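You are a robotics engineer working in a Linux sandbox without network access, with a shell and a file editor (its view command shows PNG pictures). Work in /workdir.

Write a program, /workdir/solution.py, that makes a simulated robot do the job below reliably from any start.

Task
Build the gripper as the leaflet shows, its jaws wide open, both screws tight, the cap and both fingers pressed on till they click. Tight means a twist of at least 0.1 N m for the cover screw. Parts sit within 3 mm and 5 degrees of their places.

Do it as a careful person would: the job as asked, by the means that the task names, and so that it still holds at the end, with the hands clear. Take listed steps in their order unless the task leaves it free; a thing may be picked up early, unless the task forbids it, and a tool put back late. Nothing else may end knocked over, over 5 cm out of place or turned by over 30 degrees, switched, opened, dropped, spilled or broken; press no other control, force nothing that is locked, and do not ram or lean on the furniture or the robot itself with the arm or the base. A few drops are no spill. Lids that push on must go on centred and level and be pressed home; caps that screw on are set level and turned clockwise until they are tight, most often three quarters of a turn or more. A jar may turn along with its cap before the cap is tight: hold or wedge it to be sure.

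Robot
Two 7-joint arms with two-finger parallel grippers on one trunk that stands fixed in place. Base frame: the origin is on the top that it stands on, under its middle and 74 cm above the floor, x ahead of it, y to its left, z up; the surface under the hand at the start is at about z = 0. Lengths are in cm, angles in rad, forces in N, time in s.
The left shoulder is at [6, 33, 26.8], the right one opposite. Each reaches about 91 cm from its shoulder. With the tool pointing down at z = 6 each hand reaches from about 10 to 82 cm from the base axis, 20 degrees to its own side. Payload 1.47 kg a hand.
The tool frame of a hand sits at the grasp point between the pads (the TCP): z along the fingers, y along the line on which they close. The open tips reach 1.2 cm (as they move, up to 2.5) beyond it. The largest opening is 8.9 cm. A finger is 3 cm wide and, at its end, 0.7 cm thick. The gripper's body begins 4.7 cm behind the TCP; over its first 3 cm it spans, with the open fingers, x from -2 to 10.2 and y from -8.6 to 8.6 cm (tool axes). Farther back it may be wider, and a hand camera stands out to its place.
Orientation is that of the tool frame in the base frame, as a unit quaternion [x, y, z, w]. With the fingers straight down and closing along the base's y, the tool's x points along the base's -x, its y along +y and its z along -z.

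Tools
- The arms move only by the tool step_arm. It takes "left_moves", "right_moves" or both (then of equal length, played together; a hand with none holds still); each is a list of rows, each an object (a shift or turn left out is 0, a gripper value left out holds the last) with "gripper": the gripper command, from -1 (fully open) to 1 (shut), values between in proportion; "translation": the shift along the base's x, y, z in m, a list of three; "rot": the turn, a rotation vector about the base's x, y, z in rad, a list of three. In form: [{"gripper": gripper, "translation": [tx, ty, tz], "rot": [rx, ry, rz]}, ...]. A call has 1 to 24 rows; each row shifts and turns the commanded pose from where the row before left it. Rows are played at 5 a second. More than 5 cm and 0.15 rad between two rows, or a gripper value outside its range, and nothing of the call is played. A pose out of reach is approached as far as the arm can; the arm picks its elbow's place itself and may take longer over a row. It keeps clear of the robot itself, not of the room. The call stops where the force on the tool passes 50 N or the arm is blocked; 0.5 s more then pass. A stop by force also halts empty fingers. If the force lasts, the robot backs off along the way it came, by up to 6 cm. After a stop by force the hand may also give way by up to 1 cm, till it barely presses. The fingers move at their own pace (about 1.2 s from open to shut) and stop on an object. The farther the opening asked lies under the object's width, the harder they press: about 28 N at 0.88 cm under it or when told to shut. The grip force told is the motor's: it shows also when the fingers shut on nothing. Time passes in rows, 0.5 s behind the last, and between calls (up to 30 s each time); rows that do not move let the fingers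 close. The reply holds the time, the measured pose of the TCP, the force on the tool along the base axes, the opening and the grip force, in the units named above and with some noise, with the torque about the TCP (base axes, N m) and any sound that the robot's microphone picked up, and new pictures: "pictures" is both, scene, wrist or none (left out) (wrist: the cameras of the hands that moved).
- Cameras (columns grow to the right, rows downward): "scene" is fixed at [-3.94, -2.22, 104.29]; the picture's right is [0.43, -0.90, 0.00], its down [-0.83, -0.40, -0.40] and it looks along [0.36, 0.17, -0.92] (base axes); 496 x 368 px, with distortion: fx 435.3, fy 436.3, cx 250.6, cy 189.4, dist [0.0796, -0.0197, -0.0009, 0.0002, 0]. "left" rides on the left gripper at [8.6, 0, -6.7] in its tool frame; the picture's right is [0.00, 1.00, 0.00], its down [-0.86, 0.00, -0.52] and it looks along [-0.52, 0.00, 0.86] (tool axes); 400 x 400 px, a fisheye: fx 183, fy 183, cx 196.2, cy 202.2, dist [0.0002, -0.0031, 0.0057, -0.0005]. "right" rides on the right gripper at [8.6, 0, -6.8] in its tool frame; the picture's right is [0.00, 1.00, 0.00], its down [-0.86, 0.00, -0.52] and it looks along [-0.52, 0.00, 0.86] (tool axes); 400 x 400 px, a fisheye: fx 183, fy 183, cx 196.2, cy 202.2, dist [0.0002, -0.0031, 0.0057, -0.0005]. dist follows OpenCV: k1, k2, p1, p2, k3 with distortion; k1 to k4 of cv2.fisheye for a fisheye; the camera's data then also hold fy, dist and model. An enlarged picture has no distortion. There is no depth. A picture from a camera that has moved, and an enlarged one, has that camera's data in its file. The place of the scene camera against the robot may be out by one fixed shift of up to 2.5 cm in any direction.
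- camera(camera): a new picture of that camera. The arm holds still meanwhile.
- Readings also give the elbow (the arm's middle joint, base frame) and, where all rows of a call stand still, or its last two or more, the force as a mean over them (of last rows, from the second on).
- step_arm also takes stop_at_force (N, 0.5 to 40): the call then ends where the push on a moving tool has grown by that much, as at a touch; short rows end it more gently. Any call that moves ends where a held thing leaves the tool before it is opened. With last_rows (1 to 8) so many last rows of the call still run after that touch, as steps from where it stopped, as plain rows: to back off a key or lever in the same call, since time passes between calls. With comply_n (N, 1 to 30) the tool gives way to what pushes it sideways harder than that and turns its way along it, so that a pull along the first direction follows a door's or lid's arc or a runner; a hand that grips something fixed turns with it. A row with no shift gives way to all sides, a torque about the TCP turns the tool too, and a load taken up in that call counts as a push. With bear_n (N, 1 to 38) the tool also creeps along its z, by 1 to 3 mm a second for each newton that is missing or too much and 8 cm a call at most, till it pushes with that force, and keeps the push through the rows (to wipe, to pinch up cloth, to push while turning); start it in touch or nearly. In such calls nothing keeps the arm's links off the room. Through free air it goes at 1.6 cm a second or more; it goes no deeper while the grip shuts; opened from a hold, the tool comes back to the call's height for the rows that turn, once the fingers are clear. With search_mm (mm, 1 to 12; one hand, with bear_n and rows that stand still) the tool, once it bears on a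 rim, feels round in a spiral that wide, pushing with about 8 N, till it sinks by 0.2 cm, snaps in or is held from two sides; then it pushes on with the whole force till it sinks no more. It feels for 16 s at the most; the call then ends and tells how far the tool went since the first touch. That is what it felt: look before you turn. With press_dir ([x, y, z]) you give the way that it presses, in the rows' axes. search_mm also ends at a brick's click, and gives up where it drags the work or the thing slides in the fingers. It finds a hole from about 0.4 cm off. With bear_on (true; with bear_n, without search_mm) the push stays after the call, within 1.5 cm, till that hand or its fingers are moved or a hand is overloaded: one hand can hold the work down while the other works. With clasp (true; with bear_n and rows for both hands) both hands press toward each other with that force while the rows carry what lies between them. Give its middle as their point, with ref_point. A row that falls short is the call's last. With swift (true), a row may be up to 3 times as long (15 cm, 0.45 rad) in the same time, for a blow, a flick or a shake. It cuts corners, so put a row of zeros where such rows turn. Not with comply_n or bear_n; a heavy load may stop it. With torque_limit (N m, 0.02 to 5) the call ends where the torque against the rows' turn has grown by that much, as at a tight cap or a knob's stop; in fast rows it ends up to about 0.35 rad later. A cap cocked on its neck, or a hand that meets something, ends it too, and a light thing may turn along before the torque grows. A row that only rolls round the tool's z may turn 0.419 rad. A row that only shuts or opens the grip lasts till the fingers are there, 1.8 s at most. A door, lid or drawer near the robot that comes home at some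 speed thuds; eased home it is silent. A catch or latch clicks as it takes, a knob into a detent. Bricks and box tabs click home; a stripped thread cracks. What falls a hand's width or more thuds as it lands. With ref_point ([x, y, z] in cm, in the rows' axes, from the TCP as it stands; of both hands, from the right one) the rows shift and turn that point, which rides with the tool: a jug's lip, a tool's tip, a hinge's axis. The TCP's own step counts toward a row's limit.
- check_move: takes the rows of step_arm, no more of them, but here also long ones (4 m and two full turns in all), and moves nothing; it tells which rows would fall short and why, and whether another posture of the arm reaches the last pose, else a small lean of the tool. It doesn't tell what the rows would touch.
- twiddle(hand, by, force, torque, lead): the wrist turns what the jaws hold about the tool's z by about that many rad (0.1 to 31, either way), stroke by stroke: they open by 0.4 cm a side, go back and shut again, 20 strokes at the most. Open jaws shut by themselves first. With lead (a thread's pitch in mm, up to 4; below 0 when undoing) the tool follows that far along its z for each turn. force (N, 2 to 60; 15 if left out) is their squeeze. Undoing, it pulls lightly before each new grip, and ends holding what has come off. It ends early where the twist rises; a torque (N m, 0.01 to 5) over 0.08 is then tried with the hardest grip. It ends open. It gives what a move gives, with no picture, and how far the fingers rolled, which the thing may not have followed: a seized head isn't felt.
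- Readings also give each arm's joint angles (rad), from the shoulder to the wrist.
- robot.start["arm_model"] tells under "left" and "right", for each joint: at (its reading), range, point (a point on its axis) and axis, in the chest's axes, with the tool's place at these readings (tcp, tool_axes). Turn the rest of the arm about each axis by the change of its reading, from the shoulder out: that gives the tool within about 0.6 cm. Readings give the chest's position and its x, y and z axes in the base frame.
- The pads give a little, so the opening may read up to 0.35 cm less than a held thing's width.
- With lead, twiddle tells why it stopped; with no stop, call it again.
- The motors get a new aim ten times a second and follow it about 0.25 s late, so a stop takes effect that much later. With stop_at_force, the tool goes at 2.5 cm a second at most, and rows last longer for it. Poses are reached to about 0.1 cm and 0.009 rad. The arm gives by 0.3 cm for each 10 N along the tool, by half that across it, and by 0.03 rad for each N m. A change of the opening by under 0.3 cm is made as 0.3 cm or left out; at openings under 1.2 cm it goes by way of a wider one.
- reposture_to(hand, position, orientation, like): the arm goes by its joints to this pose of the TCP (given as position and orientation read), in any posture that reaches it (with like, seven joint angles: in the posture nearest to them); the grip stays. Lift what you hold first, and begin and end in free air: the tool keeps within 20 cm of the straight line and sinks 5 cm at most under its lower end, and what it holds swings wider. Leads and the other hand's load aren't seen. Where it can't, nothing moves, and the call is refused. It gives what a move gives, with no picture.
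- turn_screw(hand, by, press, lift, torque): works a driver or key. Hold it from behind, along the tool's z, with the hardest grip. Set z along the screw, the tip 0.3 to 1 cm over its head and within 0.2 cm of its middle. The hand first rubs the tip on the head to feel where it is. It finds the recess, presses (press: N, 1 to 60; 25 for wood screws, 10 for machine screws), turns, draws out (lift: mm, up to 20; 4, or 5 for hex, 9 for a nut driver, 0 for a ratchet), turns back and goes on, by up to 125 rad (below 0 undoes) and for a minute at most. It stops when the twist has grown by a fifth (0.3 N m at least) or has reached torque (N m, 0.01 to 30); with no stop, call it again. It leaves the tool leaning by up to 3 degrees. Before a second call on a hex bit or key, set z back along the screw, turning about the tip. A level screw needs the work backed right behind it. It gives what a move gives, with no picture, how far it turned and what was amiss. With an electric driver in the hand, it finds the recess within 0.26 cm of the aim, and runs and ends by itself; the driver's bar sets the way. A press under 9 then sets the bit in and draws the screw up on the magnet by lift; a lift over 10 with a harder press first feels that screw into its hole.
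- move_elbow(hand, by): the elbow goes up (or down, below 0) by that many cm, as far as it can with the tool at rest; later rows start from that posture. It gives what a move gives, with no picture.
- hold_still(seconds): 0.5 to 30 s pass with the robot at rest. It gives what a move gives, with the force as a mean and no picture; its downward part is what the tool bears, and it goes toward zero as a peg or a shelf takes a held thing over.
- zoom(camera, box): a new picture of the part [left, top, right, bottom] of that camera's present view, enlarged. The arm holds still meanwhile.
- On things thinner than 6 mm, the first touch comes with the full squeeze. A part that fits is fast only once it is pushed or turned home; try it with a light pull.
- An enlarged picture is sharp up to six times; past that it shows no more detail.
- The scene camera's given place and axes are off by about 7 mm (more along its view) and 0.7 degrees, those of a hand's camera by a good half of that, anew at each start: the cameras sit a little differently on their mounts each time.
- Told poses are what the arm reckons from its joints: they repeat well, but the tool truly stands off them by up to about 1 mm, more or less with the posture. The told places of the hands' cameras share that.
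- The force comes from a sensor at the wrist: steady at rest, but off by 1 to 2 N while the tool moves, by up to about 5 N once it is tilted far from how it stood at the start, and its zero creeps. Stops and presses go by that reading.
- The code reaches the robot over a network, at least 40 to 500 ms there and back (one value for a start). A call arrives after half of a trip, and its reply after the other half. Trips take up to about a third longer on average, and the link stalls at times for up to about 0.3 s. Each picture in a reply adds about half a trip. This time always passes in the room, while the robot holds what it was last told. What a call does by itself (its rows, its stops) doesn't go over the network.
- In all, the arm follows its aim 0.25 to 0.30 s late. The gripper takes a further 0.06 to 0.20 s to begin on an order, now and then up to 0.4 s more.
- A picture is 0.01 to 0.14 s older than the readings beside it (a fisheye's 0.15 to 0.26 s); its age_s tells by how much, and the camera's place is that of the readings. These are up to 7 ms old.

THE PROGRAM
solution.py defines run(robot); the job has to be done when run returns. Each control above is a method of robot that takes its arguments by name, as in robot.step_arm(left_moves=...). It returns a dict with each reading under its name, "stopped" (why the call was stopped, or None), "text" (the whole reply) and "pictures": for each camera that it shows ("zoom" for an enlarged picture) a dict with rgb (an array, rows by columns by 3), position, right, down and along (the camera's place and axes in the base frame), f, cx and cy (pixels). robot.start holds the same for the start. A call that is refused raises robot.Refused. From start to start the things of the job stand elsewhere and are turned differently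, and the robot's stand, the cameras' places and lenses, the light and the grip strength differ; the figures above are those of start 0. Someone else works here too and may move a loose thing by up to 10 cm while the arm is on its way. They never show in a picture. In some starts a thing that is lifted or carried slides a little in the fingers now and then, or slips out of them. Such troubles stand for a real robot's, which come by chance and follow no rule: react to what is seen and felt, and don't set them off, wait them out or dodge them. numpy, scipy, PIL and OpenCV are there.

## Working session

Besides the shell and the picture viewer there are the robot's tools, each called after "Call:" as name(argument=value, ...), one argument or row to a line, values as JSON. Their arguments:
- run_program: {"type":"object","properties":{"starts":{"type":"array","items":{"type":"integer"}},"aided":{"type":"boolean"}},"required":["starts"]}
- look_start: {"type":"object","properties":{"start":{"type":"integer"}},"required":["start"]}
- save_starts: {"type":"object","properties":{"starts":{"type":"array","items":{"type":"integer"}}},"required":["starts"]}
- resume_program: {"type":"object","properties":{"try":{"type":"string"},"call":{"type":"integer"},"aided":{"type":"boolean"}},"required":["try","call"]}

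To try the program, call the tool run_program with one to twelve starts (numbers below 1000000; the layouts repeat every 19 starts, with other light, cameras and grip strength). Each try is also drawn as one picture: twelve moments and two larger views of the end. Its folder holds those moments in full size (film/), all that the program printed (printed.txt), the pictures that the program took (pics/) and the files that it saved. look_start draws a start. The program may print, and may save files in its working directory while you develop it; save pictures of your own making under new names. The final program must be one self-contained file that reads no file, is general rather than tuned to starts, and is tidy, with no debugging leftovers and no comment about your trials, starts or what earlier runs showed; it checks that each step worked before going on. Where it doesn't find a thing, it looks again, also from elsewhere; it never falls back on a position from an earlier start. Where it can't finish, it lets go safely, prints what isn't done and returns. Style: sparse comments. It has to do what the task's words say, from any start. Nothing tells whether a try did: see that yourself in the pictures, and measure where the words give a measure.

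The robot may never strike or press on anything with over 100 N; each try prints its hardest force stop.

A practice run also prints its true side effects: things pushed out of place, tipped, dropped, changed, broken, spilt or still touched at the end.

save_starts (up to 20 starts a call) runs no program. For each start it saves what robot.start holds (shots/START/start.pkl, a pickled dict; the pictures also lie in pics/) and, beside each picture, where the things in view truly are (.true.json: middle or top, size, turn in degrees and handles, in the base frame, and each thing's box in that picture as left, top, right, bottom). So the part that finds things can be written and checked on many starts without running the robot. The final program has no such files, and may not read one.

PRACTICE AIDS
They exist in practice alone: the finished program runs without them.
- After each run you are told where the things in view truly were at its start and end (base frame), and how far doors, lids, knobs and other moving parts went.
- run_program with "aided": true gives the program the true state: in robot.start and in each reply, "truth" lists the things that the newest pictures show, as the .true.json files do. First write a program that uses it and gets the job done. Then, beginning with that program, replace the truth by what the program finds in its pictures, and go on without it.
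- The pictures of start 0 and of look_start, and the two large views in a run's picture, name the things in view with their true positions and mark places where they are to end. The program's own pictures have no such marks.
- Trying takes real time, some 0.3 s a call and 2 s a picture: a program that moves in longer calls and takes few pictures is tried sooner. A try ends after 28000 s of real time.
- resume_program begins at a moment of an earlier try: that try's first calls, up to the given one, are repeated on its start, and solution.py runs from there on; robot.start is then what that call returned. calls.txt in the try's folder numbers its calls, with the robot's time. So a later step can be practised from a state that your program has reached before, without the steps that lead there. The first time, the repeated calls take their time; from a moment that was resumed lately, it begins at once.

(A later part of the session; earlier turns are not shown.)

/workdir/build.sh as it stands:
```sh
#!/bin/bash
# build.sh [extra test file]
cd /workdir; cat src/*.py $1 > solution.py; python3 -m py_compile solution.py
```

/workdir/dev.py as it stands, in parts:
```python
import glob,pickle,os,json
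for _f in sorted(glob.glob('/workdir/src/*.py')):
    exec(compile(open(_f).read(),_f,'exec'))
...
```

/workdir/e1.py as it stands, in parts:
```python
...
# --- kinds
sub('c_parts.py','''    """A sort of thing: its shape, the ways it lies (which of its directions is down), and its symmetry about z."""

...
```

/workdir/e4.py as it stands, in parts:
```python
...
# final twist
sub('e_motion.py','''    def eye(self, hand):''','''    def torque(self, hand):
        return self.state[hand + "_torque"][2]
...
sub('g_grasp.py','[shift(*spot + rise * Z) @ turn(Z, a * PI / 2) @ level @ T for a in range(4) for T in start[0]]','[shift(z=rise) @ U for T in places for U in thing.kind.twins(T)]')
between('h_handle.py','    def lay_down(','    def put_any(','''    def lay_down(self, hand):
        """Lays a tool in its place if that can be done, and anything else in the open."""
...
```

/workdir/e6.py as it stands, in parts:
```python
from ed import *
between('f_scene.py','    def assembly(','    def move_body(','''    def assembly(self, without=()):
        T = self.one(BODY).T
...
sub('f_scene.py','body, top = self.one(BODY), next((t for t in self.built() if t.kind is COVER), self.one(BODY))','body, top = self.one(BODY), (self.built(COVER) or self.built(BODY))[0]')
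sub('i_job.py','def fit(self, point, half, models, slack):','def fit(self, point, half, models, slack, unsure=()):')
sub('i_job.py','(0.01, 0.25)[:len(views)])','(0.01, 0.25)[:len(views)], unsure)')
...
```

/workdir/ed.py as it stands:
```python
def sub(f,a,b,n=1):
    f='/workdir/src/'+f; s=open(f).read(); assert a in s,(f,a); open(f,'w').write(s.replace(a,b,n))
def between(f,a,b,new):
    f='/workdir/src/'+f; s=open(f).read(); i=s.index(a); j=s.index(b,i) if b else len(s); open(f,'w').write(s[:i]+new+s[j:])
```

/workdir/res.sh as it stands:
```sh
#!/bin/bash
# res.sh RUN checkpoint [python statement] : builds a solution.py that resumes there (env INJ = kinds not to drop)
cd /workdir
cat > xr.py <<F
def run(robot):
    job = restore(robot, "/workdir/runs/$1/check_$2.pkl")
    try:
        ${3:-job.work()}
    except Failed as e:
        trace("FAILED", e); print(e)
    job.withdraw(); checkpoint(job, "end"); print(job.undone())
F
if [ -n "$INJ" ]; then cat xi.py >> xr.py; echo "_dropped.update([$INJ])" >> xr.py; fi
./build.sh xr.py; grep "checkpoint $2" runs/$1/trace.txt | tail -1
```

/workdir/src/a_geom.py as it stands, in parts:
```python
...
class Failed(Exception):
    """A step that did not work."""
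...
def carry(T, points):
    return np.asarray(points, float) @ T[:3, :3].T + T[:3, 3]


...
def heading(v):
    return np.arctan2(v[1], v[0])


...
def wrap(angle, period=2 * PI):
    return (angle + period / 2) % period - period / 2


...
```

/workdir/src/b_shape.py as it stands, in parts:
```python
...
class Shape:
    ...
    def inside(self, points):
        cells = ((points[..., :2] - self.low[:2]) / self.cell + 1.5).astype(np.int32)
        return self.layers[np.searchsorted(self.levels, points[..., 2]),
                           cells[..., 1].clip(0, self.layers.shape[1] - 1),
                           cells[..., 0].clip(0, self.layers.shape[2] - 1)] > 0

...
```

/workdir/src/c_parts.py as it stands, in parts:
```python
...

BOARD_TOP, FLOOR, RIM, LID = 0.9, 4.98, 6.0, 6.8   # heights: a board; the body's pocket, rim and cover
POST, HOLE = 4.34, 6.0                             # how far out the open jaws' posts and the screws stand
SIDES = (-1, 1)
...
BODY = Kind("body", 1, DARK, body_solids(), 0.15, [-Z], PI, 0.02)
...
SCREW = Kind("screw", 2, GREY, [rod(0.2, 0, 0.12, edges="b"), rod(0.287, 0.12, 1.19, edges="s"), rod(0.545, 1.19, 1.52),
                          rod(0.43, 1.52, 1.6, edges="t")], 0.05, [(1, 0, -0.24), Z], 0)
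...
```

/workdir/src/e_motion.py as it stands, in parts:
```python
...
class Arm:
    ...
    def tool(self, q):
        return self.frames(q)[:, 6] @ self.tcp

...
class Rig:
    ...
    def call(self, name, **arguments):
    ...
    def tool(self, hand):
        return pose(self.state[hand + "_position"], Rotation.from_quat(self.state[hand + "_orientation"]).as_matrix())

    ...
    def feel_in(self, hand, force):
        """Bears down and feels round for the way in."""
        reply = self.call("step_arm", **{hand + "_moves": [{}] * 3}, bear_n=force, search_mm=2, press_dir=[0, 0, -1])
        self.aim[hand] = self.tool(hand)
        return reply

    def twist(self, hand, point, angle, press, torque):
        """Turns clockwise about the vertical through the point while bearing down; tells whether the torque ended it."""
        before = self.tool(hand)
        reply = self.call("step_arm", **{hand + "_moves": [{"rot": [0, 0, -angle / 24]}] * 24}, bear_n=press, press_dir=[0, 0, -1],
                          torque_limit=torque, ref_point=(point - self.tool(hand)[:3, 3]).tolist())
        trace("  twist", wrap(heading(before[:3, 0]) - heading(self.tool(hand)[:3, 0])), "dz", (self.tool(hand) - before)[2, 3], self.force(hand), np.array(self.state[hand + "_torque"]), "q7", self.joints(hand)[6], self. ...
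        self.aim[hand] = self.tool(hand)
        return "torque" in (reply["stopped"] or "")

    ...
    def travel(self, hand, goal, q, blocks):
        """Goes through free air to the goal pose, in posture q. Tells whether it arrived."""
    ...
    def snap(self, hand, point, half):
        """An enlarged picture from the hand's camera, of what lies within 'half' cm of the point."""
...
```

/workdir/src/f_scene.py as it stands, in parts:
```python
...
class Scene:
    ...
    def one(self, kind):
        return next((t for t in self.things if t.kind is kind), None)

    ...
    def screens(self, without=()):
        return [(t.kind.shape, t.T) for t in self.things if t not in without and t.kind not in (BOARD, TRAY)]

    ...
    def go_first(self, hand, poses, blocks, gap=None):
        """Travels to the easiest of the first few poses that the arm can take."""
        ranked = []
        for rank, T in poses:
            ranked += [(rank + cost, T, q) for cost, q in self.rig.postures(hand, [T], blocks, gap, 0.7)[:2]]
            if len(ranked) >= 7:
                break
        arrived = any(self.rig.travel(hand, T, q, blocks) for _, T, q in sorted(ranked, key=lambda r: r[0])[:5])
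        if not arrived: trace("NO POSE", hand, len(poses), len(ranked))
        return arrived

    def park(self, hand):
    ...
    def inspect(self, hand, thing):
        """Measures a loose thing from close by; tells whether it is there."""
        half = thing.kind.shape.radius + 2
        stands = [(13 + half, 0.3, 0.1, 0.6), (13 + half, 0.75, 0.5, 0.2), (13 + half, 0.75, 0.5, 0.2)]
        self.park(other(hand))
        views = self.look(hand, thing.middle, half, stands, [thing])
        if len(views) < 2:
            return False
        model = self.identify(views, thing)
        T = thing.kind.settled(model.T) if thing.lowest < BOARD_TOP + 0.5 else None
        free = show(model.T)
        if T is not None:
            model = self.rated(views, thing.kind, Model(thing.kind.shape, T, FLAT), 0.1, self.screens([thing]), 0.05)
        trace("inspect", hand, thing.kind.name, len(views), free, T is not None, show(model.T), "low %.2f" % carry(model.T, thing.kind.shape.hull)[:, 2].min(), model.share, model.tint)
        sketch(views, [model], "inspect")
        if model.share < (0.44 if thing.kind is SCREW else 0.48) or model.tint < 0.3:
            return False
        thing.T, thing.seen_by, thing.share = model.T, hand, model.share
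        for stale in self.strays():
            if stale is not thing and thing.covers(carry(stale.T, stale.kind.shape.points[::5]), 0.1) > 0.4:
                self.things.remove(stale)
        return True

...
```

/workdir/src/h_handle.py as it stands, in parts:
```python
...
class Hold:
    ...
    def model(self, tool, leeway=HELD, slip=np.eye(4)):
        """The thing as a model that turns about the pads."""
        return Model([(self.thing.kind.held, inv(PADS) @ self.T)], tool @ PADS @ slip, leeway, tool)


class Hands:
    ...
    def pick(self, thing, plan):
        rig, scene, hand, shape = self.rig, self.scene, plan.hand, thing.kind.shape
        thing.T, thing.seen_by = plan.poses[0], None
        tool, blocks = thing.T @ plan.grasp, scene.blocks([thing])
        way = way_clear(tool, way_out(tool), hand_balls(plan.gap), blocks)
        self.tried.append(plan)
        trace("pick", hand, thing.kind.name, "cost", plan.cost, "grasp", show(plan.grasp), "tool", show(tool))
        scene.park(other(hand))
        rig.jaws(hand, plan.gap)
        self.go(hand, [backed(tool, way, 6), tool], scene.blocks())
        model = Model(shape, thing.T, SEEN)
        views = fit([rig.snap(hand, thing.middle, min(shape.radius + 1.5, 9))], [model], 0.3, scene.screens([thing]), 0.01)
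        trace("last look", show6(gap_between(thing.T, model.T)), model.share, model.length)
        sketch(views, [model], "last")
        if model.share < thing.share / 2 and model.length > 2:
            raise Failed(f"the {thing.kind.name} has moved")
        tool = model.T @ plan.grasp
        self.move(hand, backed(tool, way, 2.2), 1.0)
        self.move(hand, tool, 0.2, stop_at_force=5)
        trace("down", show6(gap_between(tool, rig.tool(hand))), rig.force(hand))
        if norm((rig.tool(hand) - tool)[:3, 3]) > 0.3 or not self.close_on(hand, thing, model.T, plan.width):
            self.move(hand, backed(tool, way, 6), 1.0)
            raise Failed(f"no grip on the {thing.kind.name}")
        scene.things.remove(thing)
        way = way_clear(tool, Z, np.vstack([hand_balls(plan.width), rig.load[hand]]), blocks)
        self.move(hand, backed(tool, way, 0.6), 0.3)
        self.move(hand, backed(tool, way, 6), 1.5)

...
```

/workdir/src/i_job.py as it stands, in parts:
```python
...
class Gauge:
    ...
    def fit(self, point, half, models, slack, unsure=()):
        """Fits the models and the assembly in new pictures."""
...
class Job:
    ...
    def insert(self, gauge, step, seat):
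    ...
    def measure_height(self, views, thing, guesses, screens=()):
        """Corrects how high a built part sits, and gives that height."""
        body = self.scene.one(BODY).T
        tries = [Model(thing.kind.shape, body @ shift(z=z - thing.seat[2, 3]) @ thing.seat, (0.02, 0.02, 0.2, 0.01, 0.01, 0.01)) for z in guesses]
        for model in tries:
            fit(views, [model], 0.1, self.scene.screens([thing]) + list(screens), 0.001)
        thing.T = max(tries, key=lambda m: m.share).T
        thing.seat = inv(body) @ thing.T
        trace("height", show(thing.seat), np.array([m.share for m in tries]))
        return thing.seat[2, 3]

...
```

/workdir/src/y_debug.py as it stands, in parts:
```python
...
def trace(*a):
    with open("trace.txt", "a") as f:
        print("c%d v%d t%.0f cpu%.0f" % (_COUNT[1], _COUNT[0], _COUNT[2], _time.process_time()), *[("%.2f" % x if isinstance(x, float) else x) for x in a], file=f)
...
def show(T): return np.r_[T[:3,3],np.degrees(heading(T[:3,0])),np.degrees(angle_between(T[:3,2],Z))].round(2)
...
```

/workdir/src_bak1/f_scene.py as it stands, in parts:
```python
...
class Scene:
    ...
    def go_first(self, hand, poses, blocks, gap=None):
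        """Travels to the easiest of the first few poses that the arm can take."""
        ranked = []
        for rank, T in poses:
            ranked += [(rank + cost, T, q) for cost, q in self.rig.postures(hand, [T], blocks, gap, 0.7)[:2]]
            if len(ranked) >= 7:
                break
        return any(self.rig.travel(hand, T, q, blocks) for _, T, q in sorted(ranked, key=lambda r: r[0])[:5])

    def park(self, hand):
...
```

```bash
cd /workdir && grep -v "  body\|along\|compare\|reply\|  twist\|height\|driver in tool" runs/047_start55/trace.txt | awk '{n=substr($1,2)+0} n>=1130' | cut -d' ' -f1,2,5- | cut -c1-170 | head -90; python3 - <<'E'
import glob,re
v=[]
for f in glob.glob('/workdir/runs/04[36]*/trace.txt')+glob.glob('/workdir/runs/03[48]*/trace.txt'):
    for l in open(f):
        if ' height ' in l: v.append(max(map(float,l.split('[')[-1].strip(']\n ').split())))
v.sort(); print(len(v),v[:15])
E
```

```text
c1134 v292 RETRY a screw does not get tight 
c1145 v293 held 1 [-0.06  0.05 -0.04 -0.12 -0.01 -0.  ] 0.82 26.49 1
c1151 v293 closed right screwdriver gap 3.32 width 3.18 [-2.  -0.9  0.7]
c1161 v293 checkpoint looking_1161
c1168 v295 forgotten finger [37.45 19.78  2.03] 0.35
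c1178 v298   jaw [ 0.01  0.   -0.   -0.01 -0.05  0.07] 0.75 35.61 [0.75]
c1178 v298   jaw [-0.04  0.03  0.01 -0.04  0.02  0.39] 0.83 44.21 [0.83]
c1178 v298 forgotten screw [32.92  9.26  6.87] 0.31
c1178 v298 RETRY a part is not seen where it was built in 
c1178 v298 checkpoint screw_1178
c1183 v300 candidate finger [37.43 19.9   1.95] 0.58
c1183 v300 candidate screw [46.09 15.27  1.22] 0.19
c1195 v304 on the assembly screw [ 30.23   0.47   0.68 131.67  58.06] 0.67 17.31 0.46
c1201 v307 identify screw 0.36/0.8 0.34/0.2 0.30/-0.5 0.40/1.6 0.40/1.6
c1201 v307 inspect left screw 3 [ 29.3    0.42   0.01 122.72  23.78] False [ 29.3    0.42   0.01 122.72  23.78] low -0.07 0.40 0.66
c1211 v310 identify screw 0.18/-3.5 0.31/-0.2 0.23/-0.9 0.61/1.7
c1211 v310 inspect left screw 3 [ 38.15  19.52   2.1  140.53 122.07] False [ 38.15  19.52   2.1  140.53 122.07] low 0.83 0.63 0.99
c1218 v313 identify finger 0.73/47.4 0.73/47.3 0.53/20.1 0.53/22.1 0.52/20.7 0.26/-8.0
c1218 v313 inspect left finger 3 [ 35.61  21.17   1.97 143.49  89.82] True [ 35.6   21.18   1.97 144.99  89.93] low 0.97 0.73 0.89
c1218 v313 RETRY no way to take the screw as it lay 
c1218 v313 checkpoint screw_1218
c1225 v316 identify screw 0.15/-4.0 0.40/0.2 0.18/-2.0 0.45/0.8 0.53/0.8
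c1225 v316 inspect left screw 3 [ 38.25  19.46   2.23 155.86 115.82] False [ 38.25  19.46   2.23 155.86 115.82] low 1.08 0.48 0.99
c1225 v316 shoving 0 -inf
c1225 v316 pick left finger cost 0.58 grasp [  1.92  -0.     1.6  180.    90.  ] tool [ 36.92  20.26   3.89 -34.87 179.93]
c1229 v317 last look [ 0.   -0.01 -0.01 -0.07 -0.08 -0.  ] 0.75 32.61
c1231 v317 down [-0.03 -0.03  0.02  0.22  0.11 -0.04] [ 1.6 -1.9  0.9]
c1233 v317 closed left finger gap 2.01 width 2.00 [ 1.5 -1.7  0.8]
c1239 v318 held 1 [ 0.05 -0.13  0.    0.16  0.08  0.39] 0.76 26.51 1
c1244 v318 RETRY no way to take the screw as it lay 
c1244 v318 checkpoint screw_1244
c1244 v318 pick left screw cost 2.77 grasp [ -2.4    0.     0.87  -0.   105.  ] tool [ 39.75  18.41   4.02 -34.89 139.18]
c1249 v319 last look [-0.   -0.   -0.   -0.    0.   -0.01] 0.01 10.11
c1249 v319 RETRY the screw has moved 
c1249 v319 checkpoint screw_1249
c1258 v322 identify screw 0.01/-8.0 0.02/-7.8 0.01/-8.1 0.02/-7.3 0.03/-6.2
c1258 v322 inspect left screw 3 [ 37.32  18.1    2.56  78.98 128.2 ] False [ 37.32  18.1    2.56  78.98 128.2 ] low 1.19 0.04 1.00
c1263 v324 candidate screw [30.43 19.    1.13] 0.50
c1263 v324 candidate screw [20.78 21.31  1.33] 0.20
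c1263 v324 candidate screw [20.61 16.72  0.45] 0.10
c1271 v327 identify screw 0.15/-3.9 0.21/-1.8 0.40/-1000.0 0.31/-0.1 0.32/-0.1
c1271 v327 inspect left screw 3 [ 29.85  17.93   2.23 166.73 161.1 ] False [ 29.85  17.93   2.23 166.73 161.1 ] low 0.57 0.31 0.19
c1284 v331 on the assembly screw [ 31.03   6.28   0.62 151.74  57.4 ] 0.66 17.31 0.43
c1293 v334 identify screw 0.36/0.7 0.37/0.5 0.04/-2.0 0.48/3.7 0.48/3.7
c1293 v334 inspect left screw 3 [29.77  6.39 -0.05 -5.02  3.32] False [29.77  6.39 -0.05 -5.02  3.32] low -0.06 0.46 0.63
c1293 v334 shoving 0 -inf
c1293 v334 RETRY no way to take the screw as it lay 
c1293 v334 checkpoint looking_1293
c1307 v339   jaw [-0.02 -0.   -0.01 -0.02 -0.01 -0.16] 0.78 36.71 [0.78]
c1307 v339   jaw [ 0.01 -0.    0.01 -0.03 -0.05 -0.04] 0.79 42.11 [0.79]
c1307 v339 checkpoint screw_1307
c1307 v339 NO POSE left 0 0
c1307 v339 NO POSE left 0 0
c1307 v339 NO POSE left 0 0
c1312 v341 candidate screw [21.35 16.32  0.22] 0.23
c1322 v345 on the assembly screw [ 31.86  -2.54   8.2    0.37 166.88] 0.35 16.46 0.63
c1332 v348 identify screw 0.09/-1000.7 0.24/-1.0 0.26/-0.7 0.33/0.1 0.40/0.8
c1332 v348 inspect right screw 3 [ 42.71 -10.83   0.27 136.1   26.9 ] False [ 42.71 -10.83   0.27 136.1   26.9 ] low 0.18 0.41 0.25
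c1342 v351 identify screw 0.09/-6.6 0.21/-3.2 0.18/-3.4 0.24/-2.2 0.24/-2.2
c1342 v351 inspect left screw 3 [22.34 16.36  0.77 -2.95 99.12] False [22.34 16.36  0.77 -2.95 99.12] low -0.00 0.24 0.98
c1378 v375 candidate screw [ 12.92 -46.56   0.42] 0.75
c1378 v375 candidate screw [ 43.06 -17.2    1.26] 0.27
c1378 v375 candidate screw [30.32 18.98  1.17] 0.21
c1378 v375 candidate screw [ 49.34 -38.2    0.47] 0.17
c1378 v375 candidate screw [46.31 15.88  0.42] 0.17
c1378 v375 candidate screw [ 49.23 -15.36   0.43] 0.14
c1378 v375 candidate screw [47.06 38.65  1.32] 0.11
c1386 v378 identify screw 0.63/8.4 0.64/8.6 0.34/0.2 0.60/7.6
c1386 v378 inspect right screw 3 [ 13.29 -45.78   0.23 -94.83  75.82] True [  13.3   -45.77    0.24 -111.38   76.43] low -0.01 0.63 0.71
c1386 v378 pick right screw cost 5.73 grasp [ -1.86   0.     3.15 180.   165.  ] tool [ 12.34 -48.22   2.79  68.62 118.57]
c1392 v379 last look [-0.08 -0.02 -0.   -0.02  0.01  0.3 ] 0.60 10.01
c1394 v379 down [ 0.   -0.07  0.02 -0.06 -0.03 -0.09] [-0.9  0.5  0.4]
c1396 v379 closed right screw gap 1.04 width 1.09 [-0.9  0.5  0.4]
c1403 v379 refused right [-0.16 -0.56 -0.5   2.29 -1.33 -0.22  0.58] glided [-0.38  0.1   0.24 -0.07 -0.16 -0.19  0.28]
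c1408 v379 refused right [ 0.45 -0.06 -0.26  1.98 -0.7   0.53  0.15] glided [-2.54 -0.72  1.8  -0.7  -1.56 -1.49  2.12]
c1413 v379 refused right [-0.98 -0.37  0.95  1.41 -1.5  -0.21  1.4 ] glided [-0.13 -0.01  0.11 -0.17 -0.52 -0.03  0.56]
c1417 v379 refused right [ 0.13  0.04  0.36  1.54 -0.74  0.53  0.53] stuck [-2.25 -0.75  0.53 -0.91 -0.88 -1.36  2.33]
c1418 v379 RETRY no clear way 
c1423 v379 refused right [-1.11 -0.19  0.55  1.12 -1.5  -0.81  2.09] glided [-0.54 -0.1   0.27 -0.02  0.23 -0.16  0.05]
c1426 v380 held 1 [ 0.1  -0.04 -0.04  0.34 -0.46  0.1 ] 0.67 8.56 1
c1431 v380 checkpoint screw_1431
c1444 v383 identify screw 0.63/8.8 0.63/8.7 0.31/-0.4 0.53/5.6
c1444 v383 inspect left screw 3 [  40.18   20.49    1.19 -141.41   75.3 ] True [ 40.18  20.51   1.21 -90.07  76.41] low 0.96 0.63 0.98
c1444 v383 pick left screw cost 4.86 grasp [ -1.83   0.     2.99  -0.   105.  ] tool [ 40.17  18.03   3.69 -90.07 178.59]
c1448 v384 last look [ 0.1   0.05 -0.   -0.02 -0.   -0.33] 0.66 9.86
c1450 v384 down [ 0.   -0.01  0.02 -0.25  0.    0.24] [ 1.1 -1.6  0.7]
c1452 v384 closed left screw gap 1.09 width 1.09 [ 1.6 -1.6  0.9]
c1459 v384 refused left [ 0.1   0.16  0.04  2.61 -0.87 -0.31 -0.53] glided [-0.19 -0.    0.22  0.03  0.16  0.02 -0.14]
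c1462 v385 held 1 [ 0.04 -0.06  0.02  0.13  1.51  0.04] 0.78 7.36 1
c1472 v390   descent left -0.04 [-0.   -0.    0.04  0.12  0.22  0.  ] [ 0.3 -1.5  0.5]
269 [0.57, 0.57, 0.57, 0.58, 0.59, 0.6, 0.63, 0.64, 0.64, 0.64, 0.65, 0.65, 0.65, 0.66, 0.66]
```

```bash
cd /workdir && python3 - <<'E'
from ed import *
sub('i_job.py','''        thing.T = max(tries, key=lambda m: m.share).T
        thing.seat = inv(body) @ thing.T
''','''        best = max(tries, key=lambda m: m.share)
        if best.share < 0.42:
            self.scene.body_astray = True
            raise Failed(f"a {thing.kind.name} is not seen where it was built in")
        thing.T, thing.seat = best.T, inv(body) @ best.T
''')
sub('f_scene.py','''        if model.share < (0.44 if thing.kind is SCREW else 0.48) or model.tint < 0.3:''',
'''        buried = BODY.shape.inside(carry(inv(self.one(BODY).T) @ model.T, thing.kind.shape.points)).mean() > 0.3
        if model.share < (0.44 if thing.kind is SCREW else 0.48) or model.gain < 2 or model.tint < 0.3 or buried:''')
E
python3 - <<'E'
import sys; sys.path.insert(0,'/workdir')
from dev import *
print(BODY.shape.inside(np.array([[3,2.8,0.5],[20,20,0.5],[0,3,-0.5],[0,1,5.5],[0,1,4.5],[0,1,12],[6.9,0,5],[0,-4.9,0.5]])))
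E
ls runs/046_start40 | grep tightening; INJ="SLIDE,PINION,COVER,SCREW" ./res.sh 046_start40 $(ls runs/046_start40 | grep tightening | head -1 | sed 's/check_//; s/.pkl//') "STEPS[:] = STEPS[:4]; job.checked=True; job.work()"
```

```text
[ True False False False  True False False False]
check_tightening_345.pkl
c345 v116 t490 cpu53 checkpoint tightening_345
```

Call:
resume_program(
  try="046_start40",
  call=345,
)

```text
start 40: the program ran to its end; ended at 1254 s after 371 calls; force stops 0; side effects: none; picture: runs/048_start40/film.png
truly, at the start (base frame, cm): gripper body middle [23.7, 8.4, 4.4], turned -92.0 degrees; toothed slide middle [20.1, 37.4, 2.6], turned -91.0 degrees; red finger pad middle [10.9, 10.1, 1.6], turned -5.0 degrees; toothed slide middle [19.1, 48.8, 1.7], turned -130.0 degrees; red finger pad middle [33.5, 13.7, 1.6], turned 63.0 degrees; brass pinion middle [29.0, -5.1, 1.3], turned -102.0 degrees; blue slotted cover middle [25.3, -18.5, 1.3], turned -90.0 degrees; flanged bush middle [34.2, 0.4, 0.8], turned 77.0 degrees; gripper finger middle [30.1, 25.7, 1.9], turned -126.0 degrees; gripper finger middle [39.7, 9.7, 1.0], turned -102.0 degrees; yellow shaft cap middle [12.2, -39.7, 0.7], turned -121.0 degrees; cover screw middle [22.2, -33.9, 0.8], turned -113.0 degrees; cover screw middle [22.2, -42.6, 0.4], turned -170.0 degrees; cross screwdriver middle [34.3, -21.5, 2.4], turned -90.0 degrees; gripper leaflet middle [52.3, 5.0, 13.3], turned -90.0 degrees; cover board middle [26.8, -21.5, 0.9], turned -90.0 degrees
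truly, at the end (base frame, cm): gripper body middle [23.7, 8.5, 4.4], turned -92.0 degrees; toothed slide middle [23.8, 10.3, 6.7], turned -92.0 degrees; red finger pad middle [10.9, 10.1, 1.6], turned -5.0 degrees; toothed slide middle [23.7, 6.7, 6.7], turned 88.0 degrees; red finger pad middle [33.5, 13.7, 1.6], turned 63.0 degrees; brass pinion middle [23.7, 8.5, 6.3], turned 53.0 degrees; blue slotted cover middle [23.8, 8.5, 6.5], turned -92.0 degrees; flanged bush middle [34.2, 0.4, 0.8], turned 77.0 degrees; gripper finger middle [30.1, 25.7, 1.9], turned -126.0 degrees; gripper finger middle [39.7, 9.7, 1.0], turned -102.0 degrees; yellow shaft cap middle [12.2, -39.7, 0.7], turned -121.0 degrees; cover screw middle [23.5, 2.5, 6.5], turned -132.0 degrees; cover screw middle [24.0, 14.5, 6.5], turned 68.0 degrees
While tightening the screws: a thing left the jaws.
[]
```

```bash
cd /workdir && grep -h "^heard" runs/*/replies.txt | sort | uniq -c; python3 - <<'E'
from ed import *
sub('f_scene.py','''        free = show(model.T)
''','')
sub('f_scene.py','len(views), free, T is not None','len(views), T is not None')
sub('f_scene.py','''        arrived = any(self.rig.travel(hand, T, q, blocks) for _, T, q in sorted(ranked, key=lambda r: r[0])[:5])
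        if not arrived: trace("NO POSE", hand, len(poses), len(ranked))
        return arrived
''','''        return any(self.rig.travel(hand, T, q, blocks) for _, T, q in sorted(ranked, key=lambda r: r[0])[:5])
''')
sub('e_motion.py','''        before = self.tool(hand)
        reply = self.call("step_arm", **{hand + "_moves": [{"rot"''','''        reply = self.call("step_arm", **{hand + "_moves": [{"rot"''')
sub('e_motion.py','''wrap(heading(before[:3, 0]) - heading(self.tool(hand)[:3, 0])), "dz", (self.tool(hand) - before)[2, 3]''','''wrap(heading(self.aim[hand][:3, 0]) - heading(self.tool(hand)[:3, 0])), "dz", (self.tool(hand) - self.aim[hand])[2, 3]''')
sub('e_motion.py','''        reply = self.call("step_arm", **{hand + "_moves": [{}] * 3}, bear_n=force, search_mm=2, press_dir=[0, 0, -1])
        self.aim[hand] = self.tool(hand)
        return reply
''','''        self.call("step_arm", **{hand + "_moves": [{}] * 3}, bear_n=force, search_mm=2, press_dir=[0, 0, -1])
        self.aim[hand] = self.tool(hand)
''')
E
cat > strip.py <<'E'
# strip.py : src without its debugging -> final.py
import ast,glob,re
text=''.join(open(f).read() for f in sorted(glob.glob('/workdir/src/*.py')) if 'y_debug' not in f)
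drop=set()
for n in ast.walk(ast.parse(text)):
    if isinstance(n,ast.Expr) and isinstance(n.value,ast.Call) and getattr(n.value.func,'id','') in ('trace','keep','sketch','called','checkpoint'):
        drop|=set(range(n.lineno,n.end_lineno+1))
out=''.join(l for i,l in enumerate(text.splitlines(True),1) if i not in drop)
out=re.sub(r'\n+(# -{20,} )',r'\n\n\n\1',out).rstrip()+'\n'
compile(out,'final.py','exec')
open('/workdir/final.py','w').write(out)
print(len(out.splitlines()),'lines; longest',max(map(len,out.splitlines())))
E
python3 strip.py; python3 -m pyflakes final.py 2>&1 | head; python3 -m pycodestyle --version; python3 -m pylint --version; python3 - <<'E'
import ast,collections,re
s=open('/workdir/final.py').read(); t=ast.parse(s)
words=collections.Counter(re.findall(r'\w+',s))
for n in ast.walk(t):
    if isinstance(n,(ast.FunctionDef,ast.ClassDef)) and words[n.name]<2: print('unused def',n.name)
    if isinstance(n,ast.FunctionDef):
        st={x.id for x in ast.walk(n) if isinstance(x,ast.Name) and isinstance(x.ctx,ast.Store)}|{a.arg for a in n.args.args}
        ld={x.id for x in ast.walk(n) if isinstance(x,ast.Name) and isinstance(x.ctx,ast.Load)}
        if st-ld-{'_','self'}: print('unused in',n.name,st-ld-{'_','self'})
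for n in t.body:
    if isinstance(n,ast.Assign):
        for x in ast.walk(n):
            if isinstance(x,ast.Name) and isinstance(x.ctx,ast.Store) and words[x.id]<2: print('unused const',x.id)
at=collections.Counter((x.attr,isinstance(x.ctx,ast.Load)) for x in ast.walk(t) if isinstance(x,ast.Attribute))
print('attrs never read',[a for a,l in at if not l and (a,True) not in at])
print([ (w,sum(len(l)>w for l in s.splitlines())) for w in (100,110,120,130,140)])
E
```

```text
     89 heard: snap
     10 heard: thud
2462 lines; longest 146
python3.13: No module named pyflakes
unused def run
unused in take_view {'row'}
unused in pick {'views'}
unused const LID
attrs never read []
[(100, 313), (110, 195), (120, 95), (130, 31), (140, 6)]
python3.13: No module named pycodestyle
python3.13: No module named pylint
```

```bash
cd /workdir && python3 - <<'E'
from ed import *
sub('c_parts.py','BOARD_TOP, FLOOR, RIM, LID = 0.9, 4.98, 6.0, 6.8   # heights: a board; the body\'s pocket, rim and cover\nPOST, HOLE = 4.34, 6.0                             # how far','BOARD_TOP, FLOOR, RIM = 0.9, 4.98, 6.0   # heights: a board, the body\'s pocket and its rim\nPOST, HOLE = 4.34, 6.0                   # how far')
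sub('h_handle.py','''        views = fit([rig.snap(hand, thing.middle, min(shape.radius + 1.5, 9))], [model], 0.3, scene.screens([thing]), 0.01)
''','''        views = [rig.snap(hand, thing.middle, min(shape.radius + 1.5, 9))]
        fit(views, [model], 0.3, scene.screens([thing]), 0.01)
''')
E
./build.sh; rm -rf src_bak8; cp -r src src_bak8
```

```text
(no output)
```

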